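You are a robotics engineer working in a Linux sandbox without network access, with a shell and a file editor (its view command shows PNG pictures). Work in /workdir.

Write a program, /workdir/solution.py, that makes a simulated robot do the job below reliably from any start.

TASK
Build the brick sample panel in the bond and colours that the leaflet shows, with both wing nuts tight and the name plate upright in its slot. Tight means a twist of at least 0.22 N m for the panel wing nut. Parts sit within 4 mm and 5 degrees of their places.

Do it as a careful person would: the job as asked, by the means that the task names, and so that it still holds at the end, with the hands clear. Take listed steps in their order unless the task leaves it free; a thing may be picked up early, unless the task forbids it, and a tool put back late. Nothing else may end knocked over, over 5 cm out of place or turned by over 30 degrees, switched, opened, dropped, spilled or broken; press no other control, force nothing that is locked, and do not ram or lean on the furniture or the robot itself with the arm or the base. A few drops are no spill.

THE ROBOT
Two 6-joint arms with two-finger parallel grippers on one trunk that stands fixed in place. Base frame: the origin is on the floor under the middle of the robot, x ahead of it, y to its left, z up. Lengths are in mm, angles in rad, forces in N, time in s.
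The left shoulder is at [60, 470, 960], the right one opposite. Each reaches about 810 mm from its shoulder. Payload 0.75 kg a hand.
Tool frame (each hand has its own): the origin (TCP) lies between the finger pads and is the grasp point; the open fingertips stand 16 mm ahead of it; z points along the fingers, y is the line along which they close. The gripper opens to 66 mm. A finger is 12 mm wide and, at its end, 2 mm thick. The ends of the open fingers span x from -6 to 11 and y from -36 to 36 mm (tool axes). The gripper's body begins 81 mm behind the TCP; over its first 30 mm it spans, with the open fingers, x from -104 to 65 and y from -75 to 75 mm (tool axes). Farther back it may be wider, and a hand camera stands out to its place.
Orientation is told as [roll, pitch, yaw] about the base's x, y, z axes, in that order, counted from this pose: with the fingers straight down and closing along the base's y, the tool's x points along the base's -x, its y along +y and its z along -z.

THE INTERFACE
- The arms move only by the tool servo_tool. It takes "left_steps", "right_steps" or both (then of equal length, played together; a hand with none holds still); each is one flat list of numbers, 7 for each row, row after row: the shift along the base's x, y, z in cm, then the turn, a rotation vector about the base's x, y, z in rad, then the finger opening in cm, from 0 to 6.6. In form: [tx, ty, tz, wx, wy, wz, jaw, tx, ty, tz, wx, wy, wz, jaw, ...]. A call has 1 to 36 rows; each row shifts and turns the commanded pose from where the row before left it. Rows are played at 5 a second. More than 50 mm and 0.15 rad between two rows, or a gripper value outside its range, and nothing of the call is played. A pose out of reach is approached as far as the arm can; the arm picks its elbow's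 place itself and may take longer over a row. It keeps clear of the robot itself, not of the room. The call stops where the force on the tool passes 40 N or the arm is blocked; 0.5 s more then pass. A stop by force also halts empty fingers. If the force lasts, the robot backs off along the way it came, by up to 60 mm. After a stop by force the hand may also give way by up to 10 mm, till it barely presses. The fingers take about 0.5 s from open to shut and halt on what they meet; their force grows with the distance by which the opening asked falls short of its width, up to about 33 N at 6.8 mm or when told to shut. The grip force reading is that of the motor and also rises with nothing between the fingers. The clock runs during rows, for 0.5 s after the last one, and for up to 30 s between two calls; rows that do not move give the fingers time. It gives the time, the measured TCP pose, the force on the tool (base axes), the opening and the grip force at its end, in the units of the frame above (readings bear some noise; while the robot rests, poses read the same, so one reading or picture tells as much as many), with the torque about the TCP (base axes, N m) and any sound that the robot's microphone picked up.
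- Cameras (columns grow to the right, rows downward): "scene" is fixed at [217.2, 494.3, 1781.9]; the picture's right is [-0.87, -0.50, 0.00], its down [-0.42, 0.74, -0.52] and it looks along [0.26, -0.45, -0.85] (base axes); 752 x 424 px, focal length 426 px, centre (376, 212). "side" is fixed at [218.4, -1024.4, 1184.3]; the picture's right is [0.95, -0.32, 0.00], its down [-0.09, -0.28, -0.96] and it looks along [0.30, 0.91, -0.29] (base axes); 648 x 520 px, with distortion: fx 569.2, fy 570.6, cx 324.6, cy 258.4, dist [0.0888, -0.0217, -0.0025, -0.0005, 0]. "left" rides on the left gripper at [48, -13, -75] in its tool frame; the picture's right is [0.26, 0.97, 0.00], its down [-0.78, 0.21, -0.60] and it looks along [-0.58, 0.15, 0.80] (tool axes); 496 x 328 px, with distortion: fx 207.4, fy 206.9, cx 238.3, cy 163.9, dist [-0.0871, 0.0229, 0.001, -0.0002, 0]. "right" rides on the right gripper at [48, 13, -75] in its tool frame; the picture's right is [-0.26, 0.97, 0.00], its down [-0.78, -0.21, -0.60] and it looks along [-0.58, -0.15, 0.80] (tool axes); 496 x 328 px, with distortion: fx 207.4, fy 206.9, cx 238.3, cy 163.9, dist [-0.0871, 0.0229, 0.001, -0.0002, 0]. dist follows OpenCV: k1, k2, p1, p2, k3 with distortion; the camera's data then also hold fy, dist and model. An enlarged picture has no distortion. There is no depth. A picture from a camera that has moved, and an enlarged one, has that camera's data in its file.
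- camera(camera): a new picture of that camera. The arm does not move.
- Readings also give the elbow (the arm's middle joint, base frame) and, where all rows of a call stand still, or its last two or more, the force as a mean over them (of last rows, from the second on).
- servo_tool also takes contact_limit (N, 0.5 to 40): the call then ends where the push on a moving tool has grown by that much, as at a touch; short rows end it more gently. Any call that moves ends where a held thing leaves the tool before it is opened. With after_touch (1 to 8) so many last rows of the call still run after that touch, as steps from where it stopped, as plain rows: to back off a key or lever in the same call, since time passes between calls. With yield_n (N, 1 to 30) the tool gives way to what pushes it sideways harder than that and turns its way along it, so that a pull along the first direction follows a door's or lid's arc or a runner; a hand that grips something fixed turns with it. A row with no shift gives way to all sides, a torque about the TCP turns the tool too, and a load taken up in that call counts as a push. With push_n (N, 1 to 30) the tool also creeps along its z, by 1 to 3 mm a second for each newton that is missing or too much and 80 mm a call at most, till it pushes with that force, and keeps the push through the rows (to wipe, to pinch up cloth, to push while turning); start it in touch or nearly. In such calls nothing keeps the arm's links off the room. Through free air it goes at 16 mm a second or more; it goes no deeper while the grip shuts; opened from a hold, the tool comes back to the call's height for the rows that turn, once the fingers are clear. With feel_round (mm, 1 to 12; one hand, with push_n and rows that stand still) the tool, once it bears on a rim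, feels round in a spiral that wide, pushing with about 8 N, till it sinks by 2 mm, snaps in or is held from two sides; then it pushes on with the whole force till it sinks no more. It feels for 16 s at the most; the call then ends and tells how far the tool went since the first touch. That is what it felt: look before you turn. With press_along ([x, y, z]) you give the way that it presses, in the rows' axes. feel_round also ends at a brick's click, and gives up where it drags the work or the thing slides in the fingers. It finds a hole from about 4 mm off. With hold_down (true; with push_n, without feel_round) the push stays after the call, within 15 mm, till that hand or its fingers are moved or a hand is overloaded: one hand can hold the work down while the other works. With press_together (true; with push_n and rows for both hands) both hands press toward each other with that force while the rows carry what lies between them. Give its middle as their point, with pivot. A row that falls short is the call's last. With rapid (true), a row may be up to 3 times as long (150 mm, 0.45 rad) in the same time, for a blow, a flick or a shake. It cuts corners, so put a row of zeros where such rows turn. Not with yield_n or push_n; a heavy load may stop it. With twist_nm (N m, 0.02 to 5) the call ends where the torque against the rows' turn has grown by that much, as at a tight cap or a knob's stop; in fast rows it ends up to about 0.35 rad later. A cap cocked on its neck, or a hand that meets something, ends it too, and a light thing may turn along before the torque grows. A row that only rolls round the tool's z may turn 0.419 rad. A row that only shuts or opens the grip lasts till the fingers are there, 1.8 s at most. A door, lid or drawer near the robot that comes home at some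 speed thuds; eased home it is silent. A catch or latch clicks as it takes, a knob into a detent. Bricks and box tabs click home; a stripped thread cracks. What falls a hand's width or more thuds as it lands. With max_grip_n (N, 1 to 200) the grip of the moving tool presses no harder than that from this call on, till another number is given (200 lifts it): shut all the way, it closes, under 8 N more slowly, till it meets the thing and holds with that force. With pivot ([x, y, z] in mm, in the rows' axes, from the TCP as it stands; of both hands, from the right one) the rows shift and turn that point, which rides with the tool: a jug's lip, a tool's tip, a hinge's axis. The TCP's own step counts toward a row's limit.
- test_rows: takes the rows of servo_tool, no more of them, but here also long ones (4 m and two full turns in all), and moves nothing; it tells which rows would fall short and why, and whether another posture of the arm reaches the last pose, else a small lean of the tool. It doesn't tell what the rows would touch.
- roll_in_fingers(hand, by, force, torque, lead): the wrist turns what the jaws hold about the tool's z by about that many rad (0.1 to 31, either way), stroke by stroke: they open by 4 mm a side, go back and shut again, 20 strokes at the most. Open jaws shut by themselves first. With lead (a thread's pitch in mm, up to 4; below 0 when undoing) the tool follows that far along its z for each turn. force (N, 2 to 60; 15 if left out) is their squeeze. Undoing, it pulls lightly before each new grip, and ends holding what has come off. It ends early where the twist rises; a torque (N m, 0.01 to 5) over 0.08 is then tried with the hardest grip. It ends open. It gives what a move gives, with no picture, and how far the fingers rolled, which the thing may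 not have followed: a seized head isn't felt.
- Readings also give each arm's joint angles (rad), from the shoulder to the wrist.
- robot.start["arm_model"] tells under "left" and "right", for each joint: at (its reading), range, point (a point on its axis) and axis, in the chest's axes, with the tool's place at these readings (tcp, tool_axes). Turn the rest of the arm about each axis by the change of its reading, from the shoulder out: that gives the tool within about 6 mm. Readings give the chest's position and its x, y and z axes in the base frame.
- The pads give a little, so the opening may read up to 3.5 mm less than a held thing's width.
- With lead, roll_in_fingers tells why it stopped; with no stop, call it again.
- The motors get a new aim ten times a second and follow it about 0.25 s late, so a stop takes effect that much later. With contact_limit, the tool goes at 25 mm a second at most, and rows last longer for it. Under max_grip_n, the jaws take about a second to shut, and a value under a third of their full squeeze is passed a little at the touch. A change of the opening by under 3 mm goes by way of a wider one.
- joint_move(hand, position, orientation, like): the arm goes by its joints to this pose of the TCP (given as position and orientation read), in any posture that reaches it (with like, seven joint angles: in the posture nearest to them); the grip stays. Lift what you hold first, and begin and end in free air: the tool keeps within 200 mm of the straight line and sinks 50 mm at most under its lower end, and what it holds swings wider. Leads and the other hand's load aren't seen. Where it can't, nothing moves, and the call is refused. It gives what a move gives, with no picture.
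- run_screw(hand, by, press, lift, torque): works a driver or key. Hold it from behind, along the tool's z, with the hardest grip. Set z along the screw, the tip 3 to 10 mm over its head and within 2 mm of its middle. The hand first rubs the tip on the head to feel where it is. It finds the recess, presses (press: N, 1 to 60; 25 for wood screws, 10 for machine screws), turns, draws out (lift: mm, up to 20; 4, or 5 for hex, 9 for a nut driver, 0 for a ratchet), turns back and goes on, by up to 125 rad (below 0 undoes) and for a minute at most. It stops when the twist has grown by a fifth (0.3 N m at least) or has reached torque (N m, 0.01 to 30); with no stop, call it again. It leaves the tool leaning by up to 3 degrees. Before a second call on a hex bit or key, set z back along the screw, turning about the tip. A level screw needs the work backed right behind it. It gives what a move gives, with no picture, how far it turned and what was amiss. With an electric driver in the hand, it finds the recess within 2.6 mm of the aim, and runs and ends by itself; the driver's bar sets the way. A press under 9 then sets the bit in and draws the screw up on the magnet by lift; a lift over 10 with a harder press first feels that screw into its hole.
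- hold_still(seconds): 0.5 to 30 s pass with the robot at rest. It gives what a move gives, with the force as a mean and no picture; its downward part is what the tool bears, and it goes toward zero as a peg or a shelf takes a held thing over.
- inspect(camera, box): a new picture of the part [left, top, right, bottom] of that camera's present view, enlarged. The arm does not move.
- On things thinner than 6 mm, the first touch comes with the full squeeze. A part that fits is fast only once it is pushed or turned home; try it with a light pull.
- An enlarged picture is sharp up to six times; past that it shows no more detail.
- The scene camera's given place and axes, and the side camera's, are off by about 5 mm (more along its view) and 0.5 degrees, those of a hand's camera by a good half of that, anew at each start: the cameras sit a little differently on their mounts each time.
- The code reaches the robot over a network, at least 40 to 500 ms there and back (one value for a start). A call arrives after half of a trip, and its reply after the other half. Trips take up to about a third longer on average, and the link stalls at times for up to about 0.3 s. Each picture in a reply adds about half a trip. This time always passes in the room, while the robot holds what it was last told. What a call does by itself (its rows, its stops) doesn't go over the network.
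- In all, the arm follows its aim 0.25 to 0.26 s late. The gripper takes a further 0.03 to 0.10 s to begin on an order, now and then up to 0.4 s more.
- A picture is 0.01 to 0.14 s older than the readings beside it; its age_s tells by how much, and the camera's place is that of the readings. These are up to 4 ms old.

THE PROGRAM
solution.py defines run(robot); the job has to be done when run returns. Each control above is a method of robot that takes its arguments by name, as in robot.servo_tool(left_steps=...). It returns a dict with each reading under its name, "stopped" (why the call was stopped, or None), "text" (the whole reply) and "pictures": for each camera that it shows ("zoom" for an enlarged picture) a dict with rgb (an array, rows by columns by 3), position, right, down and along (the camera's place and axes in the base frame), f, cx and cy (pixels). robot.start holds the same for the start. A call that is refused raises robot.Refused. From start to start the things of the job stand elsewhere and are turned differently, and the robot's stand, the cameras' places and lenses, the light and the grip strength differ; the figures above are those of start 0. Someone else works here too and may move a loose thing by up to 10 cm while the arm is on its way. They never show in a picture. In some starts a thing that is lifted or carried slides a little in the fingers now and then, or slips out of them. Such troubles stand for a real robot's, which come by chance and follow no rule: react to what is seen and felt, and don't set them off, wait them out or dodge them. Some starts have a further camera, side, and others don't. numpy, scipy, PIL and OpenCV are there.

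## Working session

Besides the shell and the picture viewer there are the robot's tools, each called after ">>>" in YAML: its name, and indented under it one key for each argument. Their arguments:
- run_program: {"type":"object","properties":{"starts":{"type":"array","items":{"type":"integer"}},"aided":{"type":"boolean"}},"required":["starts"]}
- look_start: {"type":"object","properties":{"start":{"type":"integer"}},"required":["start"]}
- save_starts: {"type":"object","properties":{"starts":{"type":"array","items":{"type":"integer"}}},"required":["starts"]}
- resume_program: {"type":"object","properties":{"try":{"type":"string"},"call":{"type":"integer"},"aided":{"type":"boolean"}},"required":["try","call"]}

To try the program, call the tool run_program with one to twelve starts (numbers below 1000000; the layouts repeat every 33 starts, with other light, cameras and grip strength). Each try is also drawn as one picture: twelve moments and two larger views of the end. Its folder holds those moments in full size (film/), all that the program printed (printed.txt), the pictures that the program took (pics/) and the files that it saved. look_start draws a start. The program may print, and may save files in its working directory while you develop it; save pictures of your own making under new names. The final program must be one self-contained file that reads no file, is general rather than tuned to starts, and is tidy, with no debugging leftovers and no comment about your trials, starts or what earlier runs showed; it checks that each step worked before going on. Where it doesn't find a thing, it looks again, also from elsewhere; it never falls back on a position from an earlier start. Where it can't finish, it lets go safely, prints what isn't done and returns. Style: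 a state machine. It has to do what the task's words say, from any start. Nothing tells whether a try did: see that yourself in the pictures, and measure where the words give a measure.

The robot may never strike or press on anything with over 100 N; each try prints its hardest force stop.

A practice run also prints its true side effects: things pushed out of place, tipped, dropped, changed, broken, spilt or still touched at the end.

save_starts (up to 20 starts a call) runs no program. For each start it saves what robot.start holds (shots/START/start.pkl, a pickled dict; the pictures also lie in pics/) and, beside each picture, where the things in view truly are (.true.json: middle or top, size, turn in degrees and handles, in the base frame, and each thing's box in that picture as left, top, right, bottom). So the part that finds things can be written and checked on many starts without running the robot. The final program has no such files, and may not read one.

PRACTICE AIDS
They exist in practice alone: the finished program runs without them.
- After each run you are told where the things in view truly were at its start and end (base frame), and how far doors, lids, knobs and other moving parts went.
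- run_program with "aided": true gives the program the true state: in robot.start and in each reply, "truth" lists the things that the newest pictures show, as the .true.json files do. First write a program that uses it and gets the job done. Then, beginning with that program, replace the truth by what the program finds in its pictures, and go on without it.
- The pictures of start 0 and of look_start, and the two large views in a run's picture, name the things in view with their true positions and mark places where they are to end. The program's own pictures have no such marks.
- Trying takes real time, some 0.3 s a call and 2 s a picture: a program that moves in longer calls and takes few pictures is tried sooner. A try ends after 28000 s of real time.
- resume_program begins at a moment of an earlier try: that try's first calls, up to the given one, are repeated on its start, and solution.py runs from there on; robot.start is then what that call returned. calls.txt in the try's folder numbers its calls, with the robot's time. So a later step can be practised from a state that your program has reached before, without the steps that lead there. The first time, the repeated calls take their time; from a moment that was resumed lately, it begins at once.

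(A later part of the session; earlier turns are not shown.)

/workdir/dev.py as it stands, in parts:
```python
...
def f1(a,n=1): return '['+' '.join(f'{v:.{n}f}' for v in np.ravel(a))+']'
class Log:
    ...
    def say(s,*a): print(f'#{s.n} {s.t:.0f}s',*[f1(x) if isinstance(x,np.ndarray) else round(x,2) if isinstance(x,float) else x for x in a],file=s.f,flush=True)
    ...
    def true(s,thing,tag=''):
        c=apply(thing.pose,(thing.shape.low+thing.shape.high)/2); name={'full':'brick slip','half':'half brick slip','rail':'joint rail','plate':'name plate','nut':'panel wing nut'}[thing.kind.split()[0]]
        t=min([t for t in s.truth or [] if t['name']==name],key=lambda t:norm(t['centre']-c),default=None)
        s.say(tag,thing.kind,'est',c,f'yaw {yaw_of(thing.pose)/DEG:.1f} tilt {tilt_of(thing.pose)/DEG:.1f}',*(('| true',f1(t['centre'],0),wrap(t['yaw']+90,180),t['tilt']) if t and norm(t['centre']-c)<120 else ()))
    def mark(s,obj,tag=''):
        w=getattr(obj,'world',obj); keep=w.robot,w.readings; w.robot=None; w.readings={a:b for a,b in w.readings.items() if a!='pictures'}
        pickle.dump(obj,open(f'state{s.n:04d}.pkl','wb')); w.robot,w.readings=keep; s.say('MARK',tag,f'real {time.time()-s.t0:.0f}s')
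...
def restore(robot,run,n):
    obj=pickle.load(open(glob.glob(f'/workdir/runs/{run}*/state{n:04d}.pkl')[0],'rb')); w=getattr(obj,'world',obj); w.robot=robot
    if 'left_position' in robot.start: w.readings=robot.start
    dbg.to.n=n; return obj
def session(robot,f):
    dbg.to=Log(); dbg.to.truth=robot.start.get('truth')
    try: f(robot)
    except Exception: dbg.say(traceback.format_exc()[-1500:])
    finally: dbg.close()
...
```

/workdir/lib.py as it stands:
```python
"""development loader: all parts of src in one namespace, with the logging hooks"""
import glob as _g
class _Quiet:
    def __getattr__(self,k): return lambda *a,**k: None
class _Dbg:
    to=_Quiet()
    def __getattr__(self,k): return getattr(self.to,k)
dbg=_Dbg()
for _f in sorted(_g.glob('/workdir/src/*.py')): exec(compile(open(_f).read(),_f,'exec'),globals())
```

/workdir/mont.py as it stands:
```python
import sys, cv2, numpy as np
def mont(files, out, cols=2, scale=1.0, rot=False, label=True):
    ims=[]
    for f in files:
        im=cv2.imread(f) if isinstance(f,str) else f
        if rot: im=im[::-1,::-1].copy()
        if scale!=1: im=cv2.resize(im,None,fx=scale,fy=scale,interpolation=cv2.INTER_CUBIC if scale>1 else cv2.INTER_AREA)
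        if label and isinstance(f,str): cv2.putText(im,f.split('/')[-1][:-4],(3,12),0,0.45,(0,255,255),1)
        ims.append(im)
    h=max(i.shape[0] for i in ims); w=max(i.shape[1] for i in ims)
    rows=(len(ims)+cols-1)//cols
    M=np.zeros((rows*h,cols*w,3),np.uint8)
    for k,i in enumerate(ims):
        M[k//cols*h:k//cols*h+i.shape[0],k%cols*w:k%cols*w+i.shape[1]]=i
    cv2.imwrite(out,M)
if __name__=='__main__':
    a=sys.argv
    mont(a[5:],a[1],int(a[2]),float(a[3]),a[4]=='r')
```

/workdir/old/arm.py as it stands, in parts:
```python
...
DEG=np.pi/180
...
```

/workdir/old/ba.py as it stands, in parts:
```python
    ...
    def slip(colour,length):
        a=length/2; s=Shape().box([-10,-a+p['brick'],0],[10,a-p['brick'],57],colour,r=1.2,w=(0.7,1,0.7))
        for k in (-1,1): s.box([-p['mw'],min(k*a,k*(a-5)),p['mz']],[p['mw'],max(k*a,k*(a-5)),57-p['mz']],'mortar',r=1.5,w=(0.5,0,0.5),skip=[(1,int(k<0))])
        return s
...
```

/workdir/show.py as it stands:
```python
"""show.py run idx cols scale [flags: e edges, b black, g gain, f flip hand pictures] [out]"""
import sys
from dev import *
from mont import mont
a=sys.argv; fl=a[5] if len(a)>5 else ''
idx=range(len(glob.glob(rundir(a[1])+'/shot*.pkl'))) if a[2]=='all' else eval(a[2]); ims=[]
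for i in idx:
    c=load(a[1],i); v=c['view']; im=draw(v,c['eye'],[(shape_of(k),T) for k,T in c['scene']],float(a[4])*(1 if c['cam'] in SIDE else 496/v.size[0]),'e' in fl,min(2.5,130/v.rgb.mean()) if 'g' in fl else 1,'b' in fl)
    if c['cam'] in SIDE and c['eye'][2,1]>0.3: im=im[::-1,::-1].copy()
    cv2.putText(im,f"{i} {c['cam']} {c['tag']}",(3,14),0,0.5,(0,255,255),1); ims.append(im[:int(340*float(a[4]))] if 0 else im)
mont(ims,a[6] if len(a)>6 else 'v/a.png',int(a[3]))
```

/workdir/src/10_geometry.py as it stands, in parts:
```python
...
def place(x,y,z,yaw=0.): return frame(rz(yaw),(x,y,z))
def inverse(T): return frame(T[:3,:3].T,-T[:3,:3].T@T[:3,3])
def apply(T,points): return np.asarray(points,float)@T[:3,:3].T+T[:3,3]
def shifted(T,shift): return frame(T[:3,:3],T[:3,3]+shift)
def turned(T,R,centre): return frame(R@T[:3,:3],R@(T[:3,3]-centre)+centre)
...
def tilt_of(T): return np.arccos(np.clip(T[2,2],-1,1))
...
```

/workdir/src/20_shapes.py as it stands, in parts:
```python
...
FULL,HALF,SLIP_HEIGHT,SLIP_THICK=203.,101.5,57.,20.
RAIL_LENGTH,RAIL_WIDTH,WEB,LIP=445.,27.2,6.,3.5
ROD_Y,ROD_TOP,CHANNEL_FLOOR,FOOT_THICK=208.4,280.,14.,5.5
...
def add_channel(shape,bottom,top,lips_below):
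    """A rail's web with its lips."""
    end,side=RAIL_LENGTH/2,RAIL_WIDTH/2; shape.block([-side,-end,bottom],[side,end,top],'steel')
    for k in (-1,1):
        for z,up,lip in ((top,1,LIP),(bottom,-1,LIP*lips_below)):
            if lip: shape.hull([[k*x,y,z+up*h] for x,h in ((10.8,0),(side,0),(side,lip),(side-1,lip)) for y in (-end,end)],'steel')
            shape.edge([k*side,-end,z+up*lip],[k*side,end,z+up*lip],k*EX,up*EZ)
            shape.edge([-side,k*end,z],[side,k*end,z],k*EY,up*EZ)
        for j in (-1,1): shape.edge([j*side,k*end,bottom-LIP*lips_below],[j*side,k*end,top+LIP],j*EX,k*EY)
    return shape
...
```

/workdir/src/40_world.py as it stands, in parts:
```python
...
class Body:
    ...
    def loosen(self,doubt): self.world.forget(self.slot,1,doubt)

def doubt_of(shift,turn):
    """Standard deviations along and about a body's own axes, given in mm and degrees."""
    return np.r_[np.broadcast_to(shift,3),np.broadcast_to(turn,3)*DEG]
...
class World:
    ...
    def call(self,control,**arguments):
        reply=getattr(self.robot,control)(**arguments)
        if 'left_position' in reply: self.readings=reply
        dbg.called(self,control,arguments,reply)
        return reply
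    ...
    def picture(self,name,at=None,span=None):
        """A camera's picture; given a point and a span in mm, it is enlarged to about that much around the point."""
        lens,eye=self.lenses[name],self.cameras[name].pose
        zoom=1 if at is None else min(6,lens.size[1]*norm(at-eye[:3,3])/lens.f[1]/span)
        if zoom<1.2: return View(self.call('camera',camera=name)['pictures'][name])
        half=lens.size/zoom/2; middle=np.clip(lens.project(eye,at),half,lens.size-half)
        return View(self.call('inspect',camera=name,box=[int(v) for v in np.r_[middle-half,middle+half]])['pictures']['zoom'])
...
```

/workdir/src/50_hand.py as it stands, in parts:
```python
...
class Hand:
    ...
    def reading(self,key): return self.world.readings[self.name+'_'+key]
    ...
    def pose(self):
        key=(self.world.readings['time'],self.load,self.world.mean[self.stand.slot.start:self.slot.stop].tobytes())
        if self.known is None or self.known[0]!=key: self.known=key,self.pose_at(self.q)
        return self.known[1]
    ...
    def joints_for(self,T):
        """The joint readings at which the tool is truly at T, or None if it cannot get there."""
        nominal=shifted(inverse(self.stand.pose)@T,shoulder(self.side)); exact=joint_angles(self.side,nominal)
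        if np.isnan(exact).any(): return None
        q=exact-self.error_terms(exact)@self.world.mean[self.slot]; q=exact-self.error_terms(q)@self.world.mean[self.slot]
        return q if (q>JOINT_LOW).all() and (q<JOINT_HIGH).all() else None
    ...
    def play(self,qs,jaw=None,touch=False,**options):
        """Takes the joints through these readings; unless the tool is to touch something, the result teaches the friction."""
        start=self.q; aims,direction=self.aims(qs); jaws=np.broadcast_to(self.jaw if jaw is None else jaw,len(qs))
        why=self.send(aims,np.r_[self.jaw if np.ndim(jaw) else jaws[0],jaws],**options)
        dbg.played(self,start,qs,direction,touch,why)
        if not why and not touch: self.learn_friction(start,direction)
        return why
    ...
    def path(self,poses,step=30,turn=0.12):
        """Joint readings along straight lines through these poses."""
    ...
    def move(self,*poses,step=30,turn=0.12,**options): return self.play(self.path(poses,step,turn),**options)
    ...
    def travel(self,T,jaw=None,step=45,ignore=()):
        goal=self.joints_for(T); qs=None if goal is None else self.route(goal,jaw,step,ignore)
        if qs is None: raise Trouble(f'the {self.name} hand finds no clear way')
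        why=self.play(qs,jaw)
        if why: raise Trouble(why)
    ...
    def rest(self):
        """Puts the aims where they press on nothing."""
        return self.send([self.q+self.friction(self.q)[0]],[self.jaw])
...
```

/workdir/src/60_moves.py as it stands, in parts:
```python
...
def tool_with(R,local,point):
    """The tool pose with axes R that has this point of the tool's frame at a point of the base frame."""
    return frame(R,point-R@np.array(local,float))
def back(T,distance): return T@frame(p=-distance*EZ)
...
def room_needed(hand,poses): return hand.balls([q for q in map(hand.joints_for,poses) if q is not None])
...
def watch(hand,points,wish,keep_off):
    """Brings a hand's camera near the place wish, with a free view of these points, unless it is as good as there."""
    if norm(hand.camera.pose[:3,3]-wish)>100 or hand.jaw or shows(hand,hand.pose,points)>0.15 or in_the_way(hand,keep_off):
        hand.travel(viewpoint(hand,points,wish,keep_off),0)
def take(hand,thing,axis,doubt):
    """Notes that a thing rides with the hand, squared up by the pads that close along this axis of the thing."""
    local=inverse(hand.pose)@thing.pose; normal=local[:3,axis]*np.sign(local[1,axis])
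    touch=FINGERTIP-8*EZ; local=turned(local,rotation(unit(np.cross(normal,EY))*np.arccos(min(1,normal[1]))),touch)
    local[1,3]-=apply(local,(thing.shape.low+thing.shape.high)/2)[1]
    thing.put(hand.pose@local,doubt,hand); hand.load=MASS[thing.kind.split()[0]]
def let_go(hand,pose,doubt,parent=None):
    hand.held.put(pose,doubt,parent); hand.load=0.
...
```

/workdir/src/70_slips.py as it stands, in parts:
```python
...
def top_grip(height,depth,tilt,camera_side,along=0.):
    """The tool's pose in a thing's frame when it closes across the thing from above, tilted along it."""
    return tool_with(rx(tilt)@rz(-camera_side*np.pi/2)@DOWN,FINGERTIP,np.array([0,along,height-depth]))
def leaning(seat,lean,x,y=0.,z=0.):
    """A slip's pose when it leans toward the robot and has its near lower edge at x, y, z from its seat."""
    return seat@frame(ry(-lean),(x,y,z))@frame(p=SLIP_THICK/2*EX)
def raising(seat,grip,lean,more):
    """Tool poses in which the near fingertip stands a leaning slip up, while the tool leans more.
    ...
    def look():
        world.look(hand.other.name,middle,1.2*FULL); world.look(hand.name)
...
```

View /workdir/v/a.png

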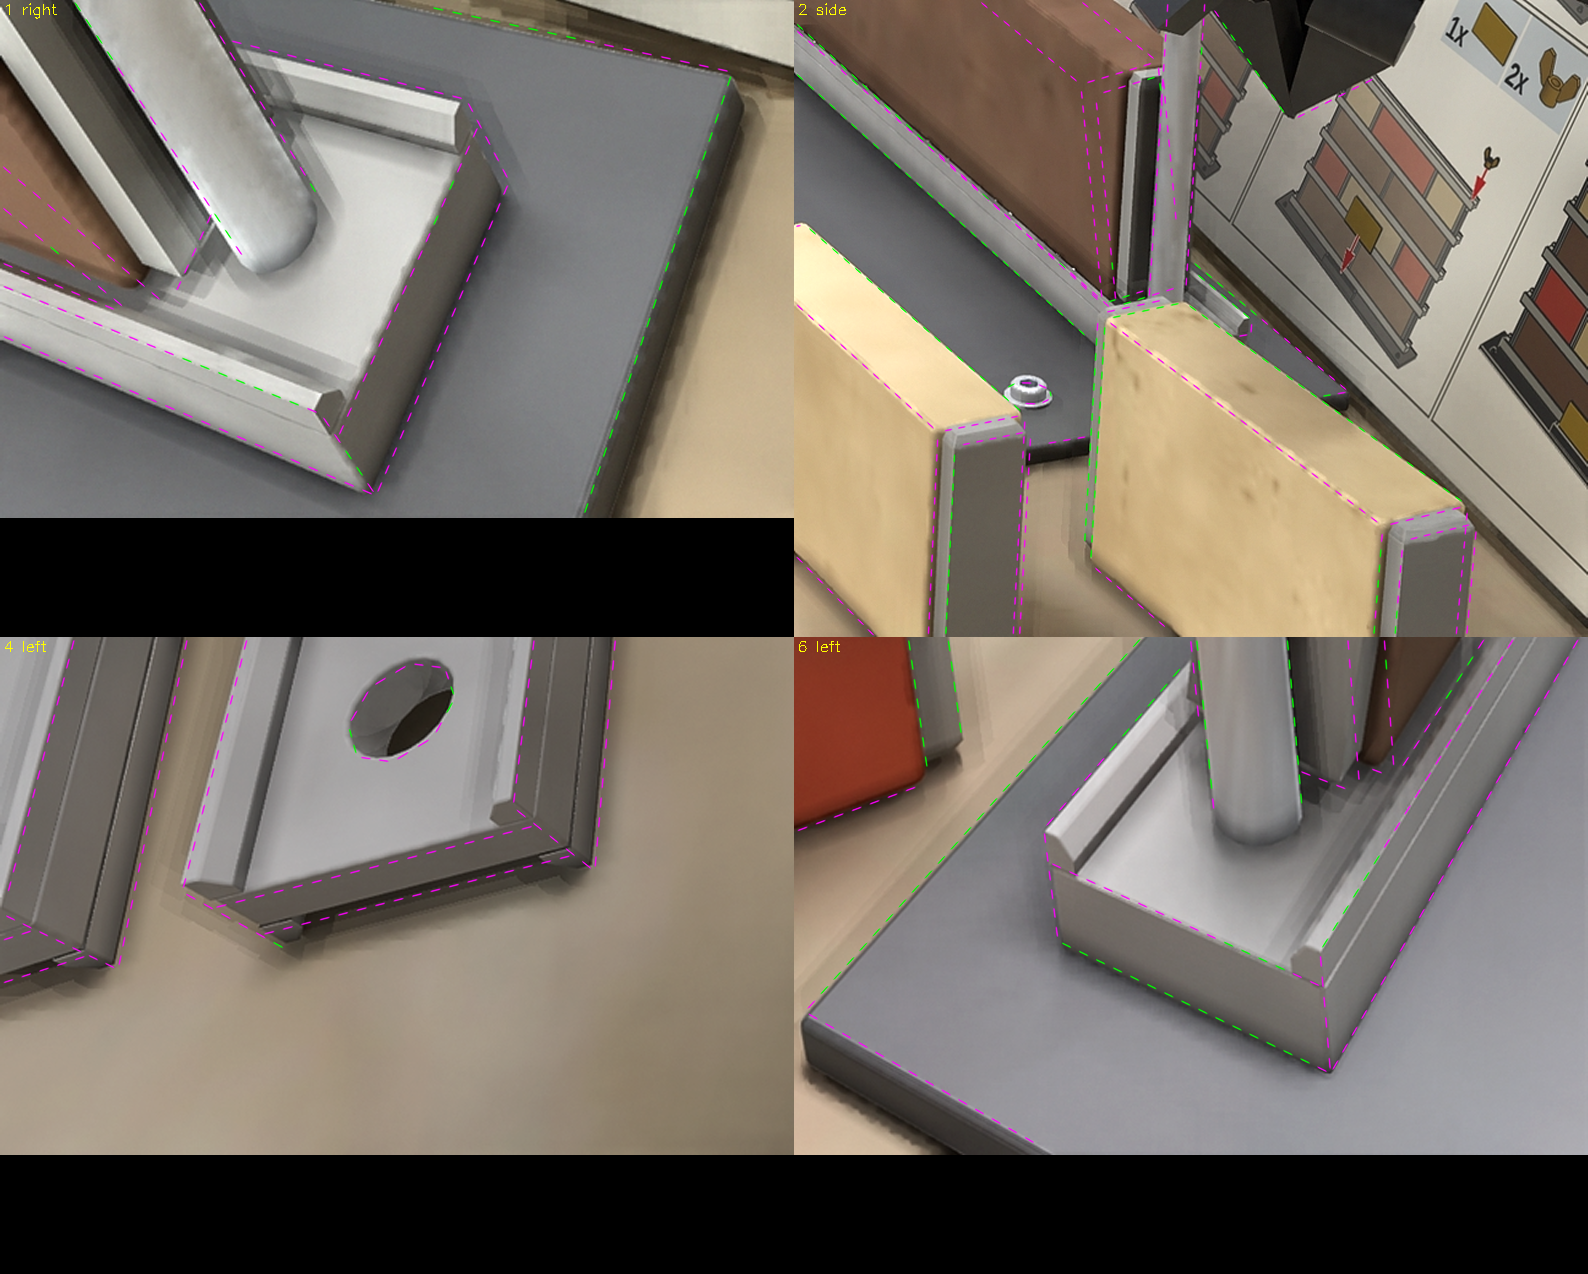

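```bash
cd /workdir && python3 - <<'E'
s=open('src/20_shapes.py').read()
s=s.replace("((10.8,0),(side,0),(side,lip),(side-1,lip))","((11,0),(side,0),(side,lip),(side-1,lip),(11,2))").replace("RAIL_LENGTH,RAIL_WIDTH,WEB,LIP=445.,27.2,6.,3.5","RAIL_LENGTH,RAIL_WIDTH,WEB,LIP=444.6,27.,6.,3.5")
open('src/20_shapes.py','w').write(s)
E
cat > solution.py <<'E'
import sys; sys.path.insert(0,'/workdir')
from dev import *
def run(robot): session(robot,test)
def test(robot):
    w=restore(robot,'017',16); L,R=w.hands['left'],w.hands['right']; h=R; slip=h.held; y=-(ROD_Y-4-FULL/2)+6
    seat=lambda:w.base.pose@place(0,y,CHANNEL_FLOOR); lean=40*DEG
    at=lambda x,z:leaning(seat(),lean,x,0,z)@inverse(slip.local)
    end=apply(seat(),[-12,FULL/2,25]); watch(L,end,end+[-70,170,70],room_needed(h,[at(-6,0),at(-6,100)]))
    def rep(tag,loose=True):
        if loose: slip.loosen(doubt_of((1.5,0.3,1),(0.1,3,0.3)))
        w.look('left',end,110); P=inverse(seat())@slip.pose; t=[t for t in dbg.truth if t['name']=='brick slip' and abs(t['centre'][0]-660)<40][0]; a=t['tilt']*DEG
        dbg.say(tag,'edge',apply(P,[[-10,100,0],[-10,0,0]])[:,[0,2]],f'tilt {tilt_of(P)/DEG:.1f} m{slip.match} | true {t["tilt"]} piv {t["centre"][0]-670-10*np.cos(a)+28.5*np.sin(a):.1f} gap {h.gap}',f1(h.reading('position')))
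    h.travel(at(-6,40)); w.look('left'); w.look('right')
    h.move(at(-6,4),at(-7,-1),at(-9,-3),at(-12,-4),step=6,touch=True); w.look('right'); rep('landed',False)
    grip=inverse(slip.local); let_go(h,slip.pose,doubt_of(0.5,0.3),w.base); h.rest(); rep('rest'); dbg.mark(w)
    h.grip(19,2); rep('19'); h.grip(23,2); rep('23'); w.call('hold_still',seconds=2); rep('wait'); h.grip(27,2); rep('27')
    steps=raising(seat(),grip,lean,0)
    for k in (2,4,6,9): h.move(steps[k],jaw=RAISING_JAWS[k],touch=True,step=3); slip.put(turned(slip.pose,ry(8*DEG),apply(slip.pose,[-10,0,0])),doubt_of(0.5,0.3),w.base); rep(k)
E
```

```text
(no output)
```

>>> resume_program:
  try: "017_start0"
  call: 16
  aided: true

```text
start 0: the program ran to its end; ended at 55 s after 25 calls; force stops 0; side effects: none; picture: runs/019_start0/film.png
truly, at the start (base frame, mm): brick slip middle [410.0, 321.0, 768.0], turned -96.0 degrees; brick slip middle [454.0, -444.0, 768.0], turned -91.0 degrees; joint rail middle [402.0, -55.0, 746.0], turned -94.0 degrees; half brick slip middle [565.0, 264.0, 768.0], turned -80.0 degrees; brick slip middle [391.0, -412.0, 768.0], turned -91.0 degrees; half brick slip middle [745.0, 181.0, 768.0], turned -124.0 degrees; joint rail middle [460.0, -60.0, 746.0], turned -90.0 degrees; brick slip middle [509.0, 304.0, 768.0], turned -94.0 degrees; brick slip middle [508.0, -458.0, 768.0], turned -85.0 degrees; joint rail middle [508.0, -60.0, 746.0], turned -90.0 degrees; half brick slip middle [566.0, -327.0, 768.0], turned -87.0 degrees; brick slip middle [461.0, 323.0, 768.0], turned -93.0 degrees; half brick slip middle [626.0, -386.0, 768.0], turned -85.0 degrees; joint rail middle [568.0, -29.0, 746.0], turned -91.0 degrees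; name plate middle [690.0, 275.0, 768.0], turned -90.0 degrees; panel wing nut middle [590.0, -514.0, 751.0], turned -119.0 degrees
truly, at the end (base frame, mm): brick slip middle [410.0, 321.0, 768.0], turned -96.0 degrees; brick slip middle [454.0, -444.0, 768.0], turned -91.0 degrees; joint rail middle [402.0, -55.0, 746.0], turned -94.0 degrees; half brick slip middle [565.0, 264.0, 768.0], turned -80.0 degrees; brick slip middle [391.0, -412.0, 768.0], turned -91.0 degrees; half brick slip middle [745.0, 181.0, 768.0], turned -124.0 degrees; joint rail middle [460.0, -60.0, 746.0], turned -90.0 degrees; brick slip middle [509.0, 304.0, 768.0], turned -94.0 degrees; brick slip middle [670.0, -157.0, 784.0], turned -90.0 degrees; joint rail middle [508.0, -60.0, 746.0], turned -90.0 degrees; half brick slip middle [566.0, -327.0, 768.0], turned -87.0 degrees; brick slip middle [461.0, 323.0, 768.0], turned -93.0 degrees; half brick slip middle [626.0, -386.0, 768.0], turned -85.0 degrees; joint rail middle [568.0, -29.0, 746.0], turned -91.0 degrees; name plate middle [690.0, 275.0, 768.0], turned -90.0 degrees; panel wing nut middle [590.0, -514.0, 751.0], turned -119.0 degrees
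```

```bash
cd /workdir && ./lg look; python3 show.py - "range(3,12)" 3 1.0 ge
```

```text
/workdir/runs/019_start0
#23 37s landed edge [-9.6 0.3 -9.2 0.1] tilt 40.7 m0.47956097244998663 | true 41 piv -9.8 gap 19.4 [639.7 -163.0 795.8]
#25 39s rest edge [-9.6 0.5 -9.2 0.3] tilt 41.2 m0.530959420861497 | true 41 piv -9.8 gap 19.4 [639.7 -163.1 796.0]
#25 39s MARK  real 31s
#27 40s 19 edge [-9.4 0.7 -9.0 0.5] tilt 41.4 m0.4703321873016907 | true 41 piv -9.8 gap 20.1 [639.7 -163.1 796.0]
#29 42s 23 edge [-6.8 1.7 -6.5 1.4] tilt 46.3 m0.3007403686003064 | true 49 piv -2.1 gap 23.0 [639.2 -162.2 795.8]
#31 45s wait edge [-4.5 1.2 -4.5 0.6] tilt 48.7 m0.36615947168943164 | true 49 piv -3.1 gap 23.0 [639.0 -162.2 795.7]
#33 46s 27 edge [-2.6 -0.4 -2.5 -0.9] tilt 51.2 m0.49340865199967116 | true 52 piv -2.7 gap 27.5 [639.0 -162.0 795.7]
#35 48s 2 edge [-2.3 -0.5 -2.1 -1.1] tilt 46.8 m0.49223947020163933 | true 47 piv -3.0 gap 30.3 [640.3 -160.8 801.7]
#37 50s 4 edge [-2.1 -0.3 -1.9 -0.7] tilt 38.0 m0.5132463216780504 | true 38 piv -2.3 gap 33.8 [645.7 -159.3 810.0]
#39 52s 6 edge [-2.3 -0.6 -1.9 -0.9] tilt 32.0 m0.5288715563200364 | true 32 piv -2.4 gap 33.7 [649.0 -159.2 813.6]
#41 55s 9 edge [-2.6 0.4 -2.3 0.1] tilt 17.2 m0.4286866871295403 | true 14 piv -2.8 gap 33.4 [660.7 -160.1 821.0]
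```

View /workdir/v/a.png

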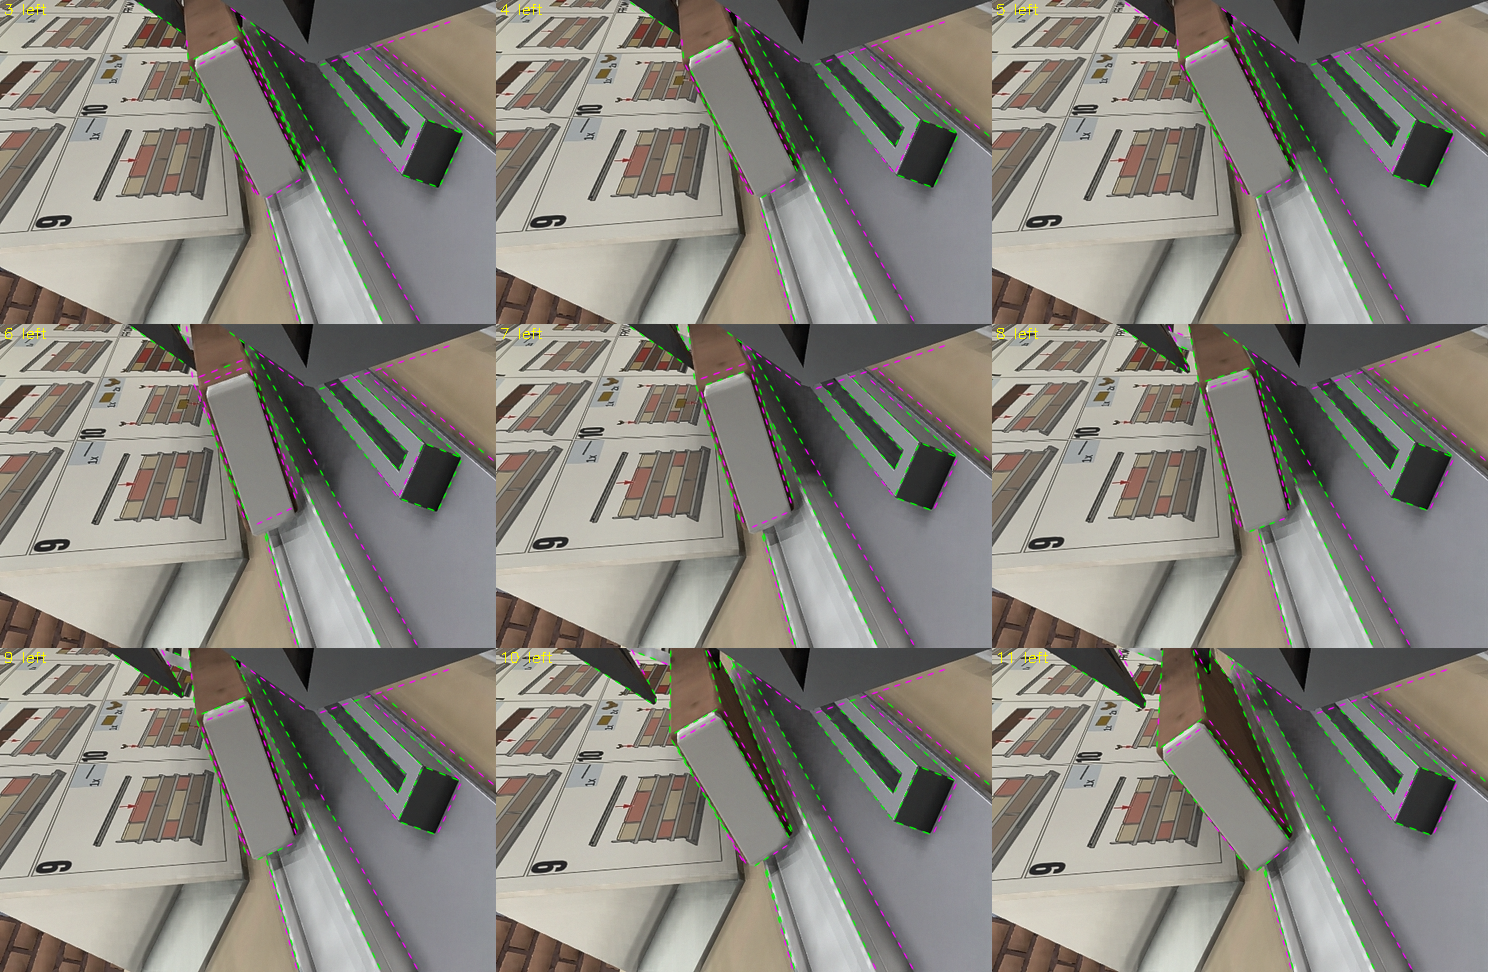

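```bash
cd /workdir && cat > solution.py <<'E'
import sys; sys.path.insert(0,'/workdir')
from dev import *
def run(robot): session(robot,test)
def test(robot):
    w=restore(robot,'019',25); L,R=w.hands['left'],w.hands['right']; h=R; y=-(ROD_Y-4-FULL/2)+6
    seat=lambda:w.base.pose@place(0,y,CHANNEL_FLOOR); lean=41*DEG; slip=[t for t in w.things if t.kind=='full brown' and t.parent is w.base][0]
    end=apply(seat(),[-12,FULL/2,25])
    def rep(tag,loose=True):
        if loose: slip.loosen(doubt_of((2.5,0.3,1.5),(0.1,4,0.3)))
        w.look('left',end,110); P=inverse(seat())@slip.pose; t=[t for t in dbg.truth if t['name']=='brick slip' and abs(t['centre'][0]-660)<40][0]; a=t['tilt']*DEG
        dbg.say(tag,'edge',apply(P,[[-10,100,0],[-10,0,0]])[:,[0,2]],f'tilt {tilt_of(P)/DEG:.1f} | true {t["tilt"]} piv {t["centre"][0]-670-10*np.cos(a)+28.5*np.sin(a):.1f} gap {h.gap} tip',apply(inverse(slip.pose)@h.pose,FINGERTIP))
    h.grip(21,2); rep('21'); h.move(back(h.pose,12),step=4,touch=True); rep('up'); grip=inverse(leaning(seat(),lean,-9.5))@h.pose
    h.grip(24.2,2); rep('24'); h.grip(27.5,2); rep('27')
    steps=raising(seat(),grip,lean,0)
    for k in (3,6,9): h.move(steps[k],jaw=RAISING_JAWS[k],touch=True,step=3); slip.put(turned(slip.pose,ry(12*DEG),apply(slip.pose,[-10,0,0])),doubt_of(0.5,0.3),w.base); rep(k)
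E
```

```text
(no output)
```

>>> resume_program:
  try: "019_start0"
  call: 25
  aided: true

```text
start 0: the program ran to its end; ended at 53 s after 14 calls; force stops 0; side effects: panel slip is still touched; picture: runs/020_start0/film.png
truly, at the start (base frame, mm): brick slip middle [410.0, 321.0, 768.0], turned -96.0 degrees; brick slip middle [454.0, -444.0, 768.0], turned -91.0 degrees; joint rail middle [402.0, -55.0, 746.0], turned -94.0 degrees; half brick slip middle [565.0, 264.0, 768.0], turned -80.0 degrees; brick slip middle [391.0, -412.0, 768.0], turned -91.0 degrees; half brick slip middle [745.0, 181.0, 768.0], turned -124.0 degrees; joint rail middle [460.0, -60.0, 746.0], turned -90.0 degrees; brick slip middle [509.0, 304.0, 768.0], turned -94.0 degrees; brick slip middle [508.0, -458.0, 768.0], turned -85.0 degrees; joint rail middle [508.0, -60.0, 746.0], turned -90.0 degrees; half brick slip middle [566.0, -327.0, 768.0], turned -87.0 degrees; brick slip middle [461.0, 323.0, 768.0], turned -93.0 degrees; half brick slip middle [626.0, -386.0, 768.0], turned -85.0 degrees; joint rail middle [568.0, -29.0, 746.0], turned -91.0 degrees; name plate middle [690.0, 275.0, 768.0], turned -90.0 degrees; panel wing nut middle [590.0, -514.0, 751.0], turned -119.0 degrees
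truly, at the end (base frame, mm): brick slip middle [410.0, 321.0, 768.0], turned -96.0 degrees; brick slip middle [454.0, -444.0, 768.0], turned -91.0 degrees; joint rail middle [402.0, -55.0, 746.0], turned -94.0 degrees; half brick slip middle [565.0, 264.0, 768.0], turned -80.0 degrees; brick slip middle [391.0, -412.0, 768.0], turned -91.0 degrees; half brick slip middle [745.0, 181.0, 768.0], turned -124.0 degrees; joint rail middle [460.0, -60.0, 746.0], turned -90.0 degrees; brick slip middle [509.0, 304.0, 768.0], turned -94.0 degrees; brick slip middle [669.0, -158.0, 784.0], turned -91.0 degrees; joint rail middle [508.0, -60.0, 746.0], turned -90.0 degrees; half brick slip middle [566.0, -327.0, 768.0], turned -87.0 degrees; brick slip middle [461.0, 323.0, 768.0], turned -93.0 degrees; half brick slip middle [626.0, -386.0, 768.0], turned -85.0 degrees; joint rail middle [568.0, -29.0, 746.0], turned -91.0 degrees; name plate middle [690.0, 275.0, 768.0], turned -90.0 degrees; panel wing nut middle [590.0, -514.0, 751.0], turned -119.0 degrees
```

```bash
cd /workdir && ./lg look; cat runs/019*/calls.txt | head -30 | cut -c1-150
```

```text
/workdir/runs/020_start0
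#27 40s 21 edge [-5.3 0.9 -5.0 0.5] tilt 47.1 | true 47 piv -4.0 gap 21.5 tip [0.4 2.3 34.4]
#29 42s up edge [-7.5 0.1 -7.2 -0.3] tilt 47.3 | true 47 piv -8.0 gap 21.6 tip [-0.4 0.3 41.8]
#31 44s 24 edge [-7.6 -0.2 -7.2 -0.6] tilt 48.6 | true 49 piv -7.1 gap 24.5 tip [1.0 2.8 43.0]
#33 46s 27 edge [-7.6 -0.4 -7.1 -0.8] tilt 49.5 | true 50 piv -7.6 gap 27.4 tip [1.6 2.9 43.0]
#35 48s 3 edge [-3.2 -0.3 -3.4 -0.9] tilt 41.3 | true 42 piv -4.4 gap 30.2 tip [4.4 4.6 47.5]
#37 50s 6 edge [-3.3 -0.1 -3.7 -0.4] tilt 29.1 | true 29 piv -3.9 gap 34.1 tip [6.6 5.5 50.0]
#39 53s 9 edge [-2.5 -0.5 -3.5 -0.7] tilt 12.9 | true 13 piv -4.3 gap 34.1 tip [4.4 3.1 53.8]
1 2.7 s joint_move
2 3.5 s joint_move
3 6.4 s servo_tool
4 6.5 s camera
5 9.3 s servo_tool
6 9.4 s camera
7 13.7 s servo_tool
8 13.8 s camera
9 15.2 s servo_tool
10 15.3 s camera
11 16.5 s servo_tool
12 17.6 s servo_tool
13 19.0 s servo_tool
14 20.0 s servo_tool
15 21.6 s servo_tool
16 21.7 s camera
17 28.8 s servo_tool
18 33.7 s servo_tool
19 33.8 s camera
20 34.2 s camera
21 37.3 s servo_tool
22 37.4 s camera
23 37.8 s inspect
24 38.9 s servo_tool
25 39.0 s inspect
26 40.3 s servo_tool
27 40.4 s inspect
28 41.6 s servo_tool
29 41.8 s inspect
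30 44.6 s hold_still
```

```bash
cd /workdir && cat > solution.py <<'E'
import sys; sys.path.insert(0,'/workdir')
from dev import *
def run(robot): session(robot,test)
def test(robot):
    w=restore(robot,'017',16); L,R=w.hands['left'],w.hands['right']; h=R; slip=h.held; y=-(ROD_Y-4-FULL/2)+6
    seat=lambda:w.base.pose@place(0,y,CHANNEL_FLOOR); lean=42*DEG
    at=lambda x,z,a=lean:leaning(seat(),a,x,0,z)@inverse(slip.local)
    end=apply(seat(),[-12,FULL/2,25]); watch(L,end,end+[-70,170,70],room_needed(h,[at(-6,0),at(-6,100)]))
    def rep(tag):
        w.picture('left',end,150); t=[t for t in dbg.truth if t['name']=='brick slip' and abs(t['centre'][0]-660)<50][0]; a=t['tilt']*DEG; piv=t["centre"][0]-670-10*np.cos(a)+28.5*np.sin(a)
        P=leaning(seat(),a,piv,t['centre'][1]-seat()[1,3]); dbg.say(tag,f'tilt {t["tilt"]} piv {piv:.1f} yaw {t["yaw"]} gap {h.gap} tip',apply(inverse(P)@h.pose,FINGERTIP-h.gap/2*EY)); return P
    def tip(th,d,jaw): return tool_with(Rt,FINGERTIP-jaw/2*EY,apply(leaning(seat(),th*DEG,-9.5),[-10,0,d]))
    def go(*keys):
        qs,jaws=[],[]
        for T,jaw in keys: qs.append(h.joints_for(T)); jaws.append(jaw)
        h.play(qs,np.array(jaws),touch=True)
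    def line(a,b,n): return [(tip(*(np.array(a)+(np.array(b)-a)*k/n)),a[2]+(b[2]-a[2])*k/n) for k in range(1,n+1)]
    h.travel(at(-6,40))
    for v,depth in (('D',25),('A',15),('A',20),('C',30),('D',20),('E',20),('A',15),('C',30)):
        if h.held is None:
            g=top_grip(57,depth,0,1); T=leaning(seat(),18*DEG,-8)@g
            h.move(shifted(back(h.pose,25),25*EZ),back(T,50),jaw=50); w.look('right'); h.move(shifted(T,6*EX)); h.move(T,jaw=24,touch=True); h.grip(0)
            slip.put(leaning(seat(),18*DEG,-8,P[1,3]-seat()[1,3]),doubt_of(0.5,0.5)); take(h,slip,0,doubt_of((0.3,1,2),(1.5,1,0.5)))
            h.move(shifted(h.pose,15*EZ),at(-6,20),turn=0.1)
        w.look('left',end,200); w.look('right')
        h.move(at(-6,4),at(-7,-1),at(-9,-3),at(-12,-4),step=6,touch=True); dbg.say('----',v,depth); rep('landed'); Rt=h.pose[:3,:3]; d0=57-depth
        let_go(h,seat(),doubt_of(5,5),w.base); h.rest()
        if v=='A': h.grip(24,2); rep('open'); go(*line((44,d0,24),(30,50,24),5))
        if v=='E': h.grip(32,2); rep('open'); go(*line((52,d0,32),(30,50,32),6))
        if v=='D': go(*line((42,d0,24),(30,50,24),6))
        if v=='C': h.grip(21.5,2); rep('open'); go(*line((42,d0,21.5),(42,d0+9,21.5),3)); rep('up'); go(*line((40,d0+11,25),(30,50,25),5))
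        rep('p1'); go(*line((30,50,30),(3,50,30),5)); P=rep('END'); slip.put(P,doubt_of(1,1),w.base)
        if tilt_of(P)>0.5: break
E
```

```text
(no output)
```

>>> resume_program:
  try: "017_start0"
  call: 16
  aided: true

```text
start 0: the program ran to its end; ended at 43 s after 11 calls; force stops 0; side effects: panel slip is still touched; picture: runs/021_start0/film.png
truly, at the start (base frame, mm): brick slip middle [410.0, 321.0, 768.0], turned -96.0 degrees; brick slip middle [454.0, -444.0, 768.0], turned -91.0 degrees; joint rail middle [402.0, -55.0, 746.0], turned -94.0 degrees; half brick slip middle [565.0, 264.0, 768.0], turned -80.0 degrees; brick slip middle [391.0, -412.0, 768.0], turned -91.0 degrees; half brick slip middle [745.0, 181.0, 768.0], turned -124.0 degrees; joint rail middle [460.0, -60.0, 746.0], turned -90.0 degrees; brick slip middle [509.0, 304.0, 768.0], turned -94.0 degrees; brick slip middle [508.0, -458.0, 768.0], turned -85.0 degrees; joint rail middle [508.0, -60.0, 746.0], turned -90.0 degrees; half brick slip middle [566.0, -327.0, 768.0], turned -87.0 degrees; brick slip middle [461.0, 323.0, 768.0], turned -93.0 degrees; half brick slip middle [626.0, -386.0, 768.0], turned -85.0 degrees; joint rail middle [568.0, -29.0, 746.0], turned -91.0 degrees; name plate middle [690.0, 275.0, 768.0], turned -90.0 degrees; panel wing nut middle [590.0, -514.0, 751.0], turned -119.0 degrees
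truly, at the end (base frame, mm): brick slip middle [410.0, 321.0, 768.0], turned -96.0 degrees; brick slip middle [454.0, -444.0, 768.0], turned -91.0 degrees; joint rail middle [402.0, -55.0, 746.0], turned -94.0 degrees; half brick slip middle [565.0, 264.0, 768.0], turned -80.0 degrees; brick slip middle [391.0, -412.0, 768.0], turned -91.0 degrees; half brick slip middle [745.0, 181.0, 768.0], turned -124.0 degrees; joint rail middle [460.0, -60.0, 746.0], turned -90.0 degrees; brick slip middle [509.0, 304.0, 768.0], turned -94.0 degrees; brick slip middle [670.0, -160.0, 784.0], turned -91.0 degrees; joint rail middle [508.0, -60.0, 746.0], turned -90.0 degrees; half brick slip middle [566.0, -327.0, 768.0], turned -87.0 degrees; brick slip middle [461.0, 323.0, 768.0], turned -93.0 degrees; half brick slip middle [626.0, -386.0, 768.0], turned -85.0 degrees; joint rail middle [568.0, -29.0, 746.0], turned -91.0 degrees; name plate middle [690.0, 275.0, 768.0], turned -90.0 degrees; panel wing nut middle [590.0, -514.0, 751.0], turned -119.0 degrees
```

```bash
cd /workdir && ./lg look
```

```text
/workdir/runs/021_start0
#21 37s ---- D 25
#22 37s landed tilt 42 piv -10.4 yaw -90.0 gap 19.7 tip [-6.5 1.7 32.7]
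#25 41s p1 tilt 44 piv -1.4 yaw -91.0 gap 24.0 tip [-8.6 0.6 51.3]
#27 43s END tilt 15 piv -2.3 yaw -91.0 gap 29.8 tip [-8.3 3.9 50.7]
#27 43s Traceback (most recent call last):
  File "/workdir/dev.py", line 40, in session
    try: f(robot)
         ~^^^^^^^
  File "solution.py", line 22, in test
    ~~~~~~^^^^^^^^^^^^^^^^^^^^^^^^^^^^^^^^^^^^^^^^^^^^^^^^^^
  File "/workdir/src/50_hand.py", line 145, in move
    def move(self,*poses,step=30,turn=0.12,**options): return self.play(self.path(poses,step,turn),**options)
                                                                        ~~~~~~~~~^^^^^^^^^^^^^^^^^
  File "/workdir/src/50_hand.py", line 141, in path
    if q is None or np.abs(q-qs[-1]).max()>1.5: raise Trouble(f'the {self.name} hand cannot reach a pose')
                                                ^^^^^^^^^^^^^^^^^^^^^^^^^^^^^^^^^^^^^^^^^^^^^^^^^^^^^^^^^^
lib.Trouble: the right hand cannot reach a pose
```

```bash
cd /workdir && cat > solution.py <<'E'
import sys; sys.path.insert(0,'/workdir')
from dev import *
def run(robot): session(robot,test)
def test(robot):
    w=restore(robot,'017',16); L,R=w.hands['left'],w.hands['right']; h=R; slip=h.held; y=-(ROD_Y-4-FULL/2)+8
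    seat=lambda:w.base.pose@place(0,y,CHANNEL_FLOOR)
    at=lambda x,z:leaning(seat(),lean*DEG,x,0,z)@inverse(slip.local); lean=35
    end=apply(seat(),[-12,FULL/2,25]); watch(L,end,end+[-70,170,70],room_needed(h,[at(-6,0),at(-6,100)]))
    def rep(tag):
        w.picture('left',end,150); t=[t for t in dbg.truth if t['name']=='brick slip' and abs(t['centre'][0]-660)<50][0]; a=t['tilt']*DEG; piv=t["centre"][0]-670-10*np.cos(a)+28.5*np.sin(a)
        P=leaning(seat(),a,piv,t['centre'][1]-seat()[1,3]); dbg.say(tag,f'tilt {t["tilt"]} piv {piv:.1f} z {t["centre"][2]-754-10*np.sin(a)-28.5*np.cos(a):.1f} tip',apply(inverse(P)@h.pose,FINGERTIP-h.gap/2*EY)); return P
    def tip(th,d,jaw): return tool_with(Rt if th>20 else ry(-4*DEG)@Rt,FINGERTIP-jaw/2*EY,apply(leaning(seat(),th*DEG,-9.5),[-10,0,d]))
    def go(*keys): h.play([h.joints_for(T) for T,_ in keys],np.array([j for _,j in keys]),touch=True)
    def line(a,b,n): return [(tip(*(np.array(a)+(np.array(b)-a)*k/n)),a[2]+(b[2]-a[2])*k/n) for k in range(1,n+1)]
    h.travel(at(-6,40))
    for v,depth,lean in (('C',25,40),('A',16,40),('C',27,33),('A',16,33),('A',25,33),('B',16,40),('C',27,40),('B',16,33)):
        if h.held is None:
            g=top_grip(57,depth,0,1); T=leaning(seat(),24*DEG,-9,P[1,3]-seat()[1,3])@g
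            h.move(back(T,35),jaw=56); w.look('right'); h.move(shifted(T,5*EX),touch=True); h.move(T,jaw=26,touch=True); h.grip(0)
            slip.put(T@inverse(g),doubt_of(0.5,0.5)); take(h,slip,0,doubt_of((0.3,1,2),(1.5,1,0.5)))
            h.move(shifted(h.pose,15*EZ),at(-6,20),turn=0.1)
        w.look('left',end,200); w.look('right')
        h.move(at(-6,4),at(-7,-1),at(-9,-3),*([at(-12,-4)] if v!='B' else [at(-10,-7)]),step=6,touch=True); dbg.say('----',v,depth,lean); w.look('left',end,150); rep('landed'); Rt=h.pose[:3,:3]; d0=57-depth
        let_go(h,seat(),doubt_of(5,5),w.base); h.load=0.1; h.rest()
        if v in 'AB': h.grip(23.5,2); rep('open'); go(*line((lean+2,d0,23.5),(26,50,23.5),5))
        if v=='C': h.grip(21,2); rep('open'); go(*line((lean,d0,21),(lean,d0+11,21),3)); rep('up'); go(*line((lean,d0+11,21),(lean-5,d0+15,21),2),*line((lean-5,d0+15,25),(26,50,25),3))
        rep('p1'); h.load=0; go(*line((26,50,30),(3,50,30),5)); P=rep('END'); slip.put(P,doubt_of(1,1),w.base)
        if tilt_of(P)>0.5: break
E
```

```text
(no output)
```

>>> resume_program:
  try: "017_start0"
  call: 16
  aided: true

```text
start 0: the program ran to its end; ended at 49 s after 18 calls; force stops 0; side effects: none; picture: runs/022_start0/film.png
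truly, at the start (base frame, mm): brick slip middle [410.0, 321.0, 768.0], turned -96.0 degrees; brick slip middle [454.0, -444.0, 768.0], turned -91.0 degrees; joint rail middle [402.0, -55.0, 746.0], turned -94.0 degrees; half brick slip middle [565.0, 264.0, 768.0], turned -80.0 degrees; brick slip middle [391.0, -412.0, 768.0], turned -91.0 degrees; half brick slip middle [745.0, 181.0, 768.0], turned -124.0 degrees; joint rail middle [460.0, -60.0, 746.0], turned -90.0 degrees; brick slip middle [509.0, 304.0, 768.0], turned -94.0 degrees; brick slip middle [508.0, -458.0, 768.0], turned -85.0 degrees; joint rail middle [508.0, -60.0, 746.0], turned -90.0 degrees; half brick slip middle [566.0, -327.0, 768.0], turned -87.0 degrees; brick slip middle [461.0, 323.0, 768.0], turned -93.0 degrees; half brick slip middle [626.0, -386.0, 768.0], turned -85.0 degrees; joint rail middle [568.0, -29.0, 746.0], turned -91.0 degrees; name plate middle [690.0, 275.0, 768.0], turned -90.0 degrees; panel wing nut middle [590.0, -514.0, 751.0], turned -119.0 degrees
truly, at the end (base frame, mm): brick slip middle [410.0, 321.0, 768.0], turned -96.0 degrees; brick slip middle [454.0, -444.0, 768.0], turned -91.0 degrees; joint rail middle [402.0, -55.0, 746.0], turned -94.0 degrees; half brick slip middle [565.0, 264.0, 768.0], turned -80.0 degrees; brick slip middle [391.0, -412.0, 768.0], turned -91.0 degrees; half brick slip middle [745.0, 181.0, 768.0], turned -124.0 degrees; joint rail middle [460.0, -60.0, 746.0], turned -90.0 degrees; brick slip middle [509.0, 304.0, 768.0], turned -94.0 degrees; brick slip middle [671.0, -156.0, 782.0], turned -90.0 degrees; joint rail middle [508.0, -60.0, 746.0], turned -90.0 degrees; half brick slip middle [566.0, -327.0, 768.0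], turned -87.0 degrees; brick slip middle [461.0, 323.0, 768.0], turned -93.0 degrees; half brick slip middle [626.0, -386.0, 768.0], turned -85.0 degrees; joint rail middle [568.0, -29.0, 746.0], turned -91.0 degrees; name plate middle [690.0, 275.0, 768.0], turned -90.0 degrees; panel wing nut middle [590.0, -514.0, 751.0], turned -119.0 degrees
```

```bash
cd /workdir && ./lg look
```

```text
/workdir/runs/022_start0
#21 38s ---- C 25 40
#23 38s landed tilt 41 piv -9.8 z 0.9 tip [-8.9 2.3 32.5]
#26 41s open tilt 48 piv -2.5 z -0.5 tip [-10.0 2.3 38.3]
#28 43s up tilt 45 piv -6.9 z -0.2 tip [-10.4 2.3 44.9]
#30 45s p1 tilt 34 piv -7.4 z -0.2 tip [-8.2 4.3 51.1]
#32 47s END tilt 0 piv -9.0 z -0.5 tip [-16.8 4.3 48.4]
#34 49s Traceback (most recent call last):
  File "/workdir/dev.py", line 40, in session
    try: f(robot)
         ~^^^^^^^
  File "solution.py", line 19, in test
                                                ~~~~~~^^^^^^^^^^^^^^^^^^^^^^^^^^^^
  File "/workdir/src/50_hand.py", line 145, in move
    def move(self,*poses,step=30,turn=0.12,**options): return self.play(self.path(poses,step,turn),**options)
                                                                        ~~~~~~~~~^^^^^^^^^^^^^^^^^
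  File "/workdir/src/50_hand.py", line 141, in path
    if q is None or np.abs(q-qs[-1]).max()>1.5: raise Trouble(f'the {self.name} hand cannot reach a pose')
                                                ^^^^^^^^^^^^^^^^^^^^^^^^^^^^^^^^^^^^^^^^^^^^^^^^^^^^^^^^^^
lib.Trouble: the right hand cannot reach a pose
```

```bash
cd /workdir && python3 - <<'E'
s=open('solution.py').read()
s=s.replace("g=top_grip(57,depth,0,1); T=leaning(seat(),24*DEG,-9,P[1,3]-seat()[1,3])@g","g=top_grip(57,depth,15*DEG,1); T=next(T for a in range(18,40,2) for T in [leaning(seat(),a*DEG,-9,P[1,3]-seat()[1,3])@g] if h.joints_for(shifted(T,7*EX)) is not None)")
s=s.replace("(('C',25,40),('A',16,40)","(('B',25,40),('A',16,40)").replace("if tilt_of(P)>0.5: break","if tilt_of(P)>0.6: break")
open('solution.py','w').write(s)
E
```

```text
(no output)
```

>>> resume_program:
  try: "017_start0"
  call: 16
  aided: true

```text
start 0: the program ran to its end; ended at 80 s after 52 calls; force stops 0; side effects: none; picture: runs/023_start0/film.png
truly, at the start (base frame, mm): brick slip middle [410.0, 321.0, 768.0], turned -96.0 degrees; brick slip middle [454.0, -444.0, 768.0], turned -91.0 degrees; joint rail middle [402.0, -55.0, 746.0], turned -94.0 degrees; half brick slip middle [565.0, 264.0, 768.0], turned -80.0 degrees; brick slip middle [391.0, -412.0, 768.0], turned -91.0 degrees; half brick slip middle [745.0, 181.0, 768.0], turned -124.0 degrees; joint rail middle [460.0, -60.0, 746.0], turned -90.0 degrees; brick slip middle [509.0, 304.0, 768.0], turned -94.0 degrees; brick slip middle [508.0, -458.0, 768.0], turned -85.0 degrees; joint rail middle [508.0, -60.0, 746.0], turned -90.0 degrees; half brick slip middle [566.0, -327.0, 768.0], turned -87.0 degrees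; brick slip middle [461.0, 323.0, 768.0], turned -93.0 degrees; half brick slip middle [626.0, -386.0, 768.0], turned -85.0 degrees; joint rail middle [568.0, -29.0, 746.0], turned -91.0 degrees; name plate middle [690.0, 275.0, 768.0], turned -90.0 degrees; panel wing nut middle [590.0, -514.0, 751.0], turned -119.0 degrees
truly, at the end (base frame, mm): brick slip middle [410.0, 321.0, 768.0], turned -96.0 degrees; brick slip middle [454.0, -444.0, 768.0], turned -91.0 degrees; joint rail middle [402.0, -55.0, 746.0], turned -94.0 degrees; half brick slip middle [565.0, 264.0, 768.0], turned -80.0 degrees; brick slip middle [391.0, -412.0, 768.0], turned -91.0 degrees; half brick slip middle [745.0, 181.0, 768.0], turned -124.0 degrees; joint rail middle [460.0, -60.0, 746.0], turned -90.0 degrees; brick slip middle [509.0, 304.0, 768.0], turned -94.0 degrees; brick slip middle [643.0, -154.0, 767.0], turned -91.0 degrees; joint rail middle [508.0, -60.0, 746.0], turned -90.0 degrees; half brick slip middle [566.0, -327.0, 768.0], turned -87.0 degrees; brick slip middle [461.0, 323.0, 768.0], turned -93.0 degrees; half brick slip middle [626.0, -386.0, 768.0], turned -85.0 degrees; joint rail middle [568.0, -29.0, 746.0], turned -91.0 degrees; name plate middle [690.0, 275.0, 768.0], turned -90.0 degrees; panel wing nut middle [590.0, -514.0, 751.0], turned -119.0 degrees
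```

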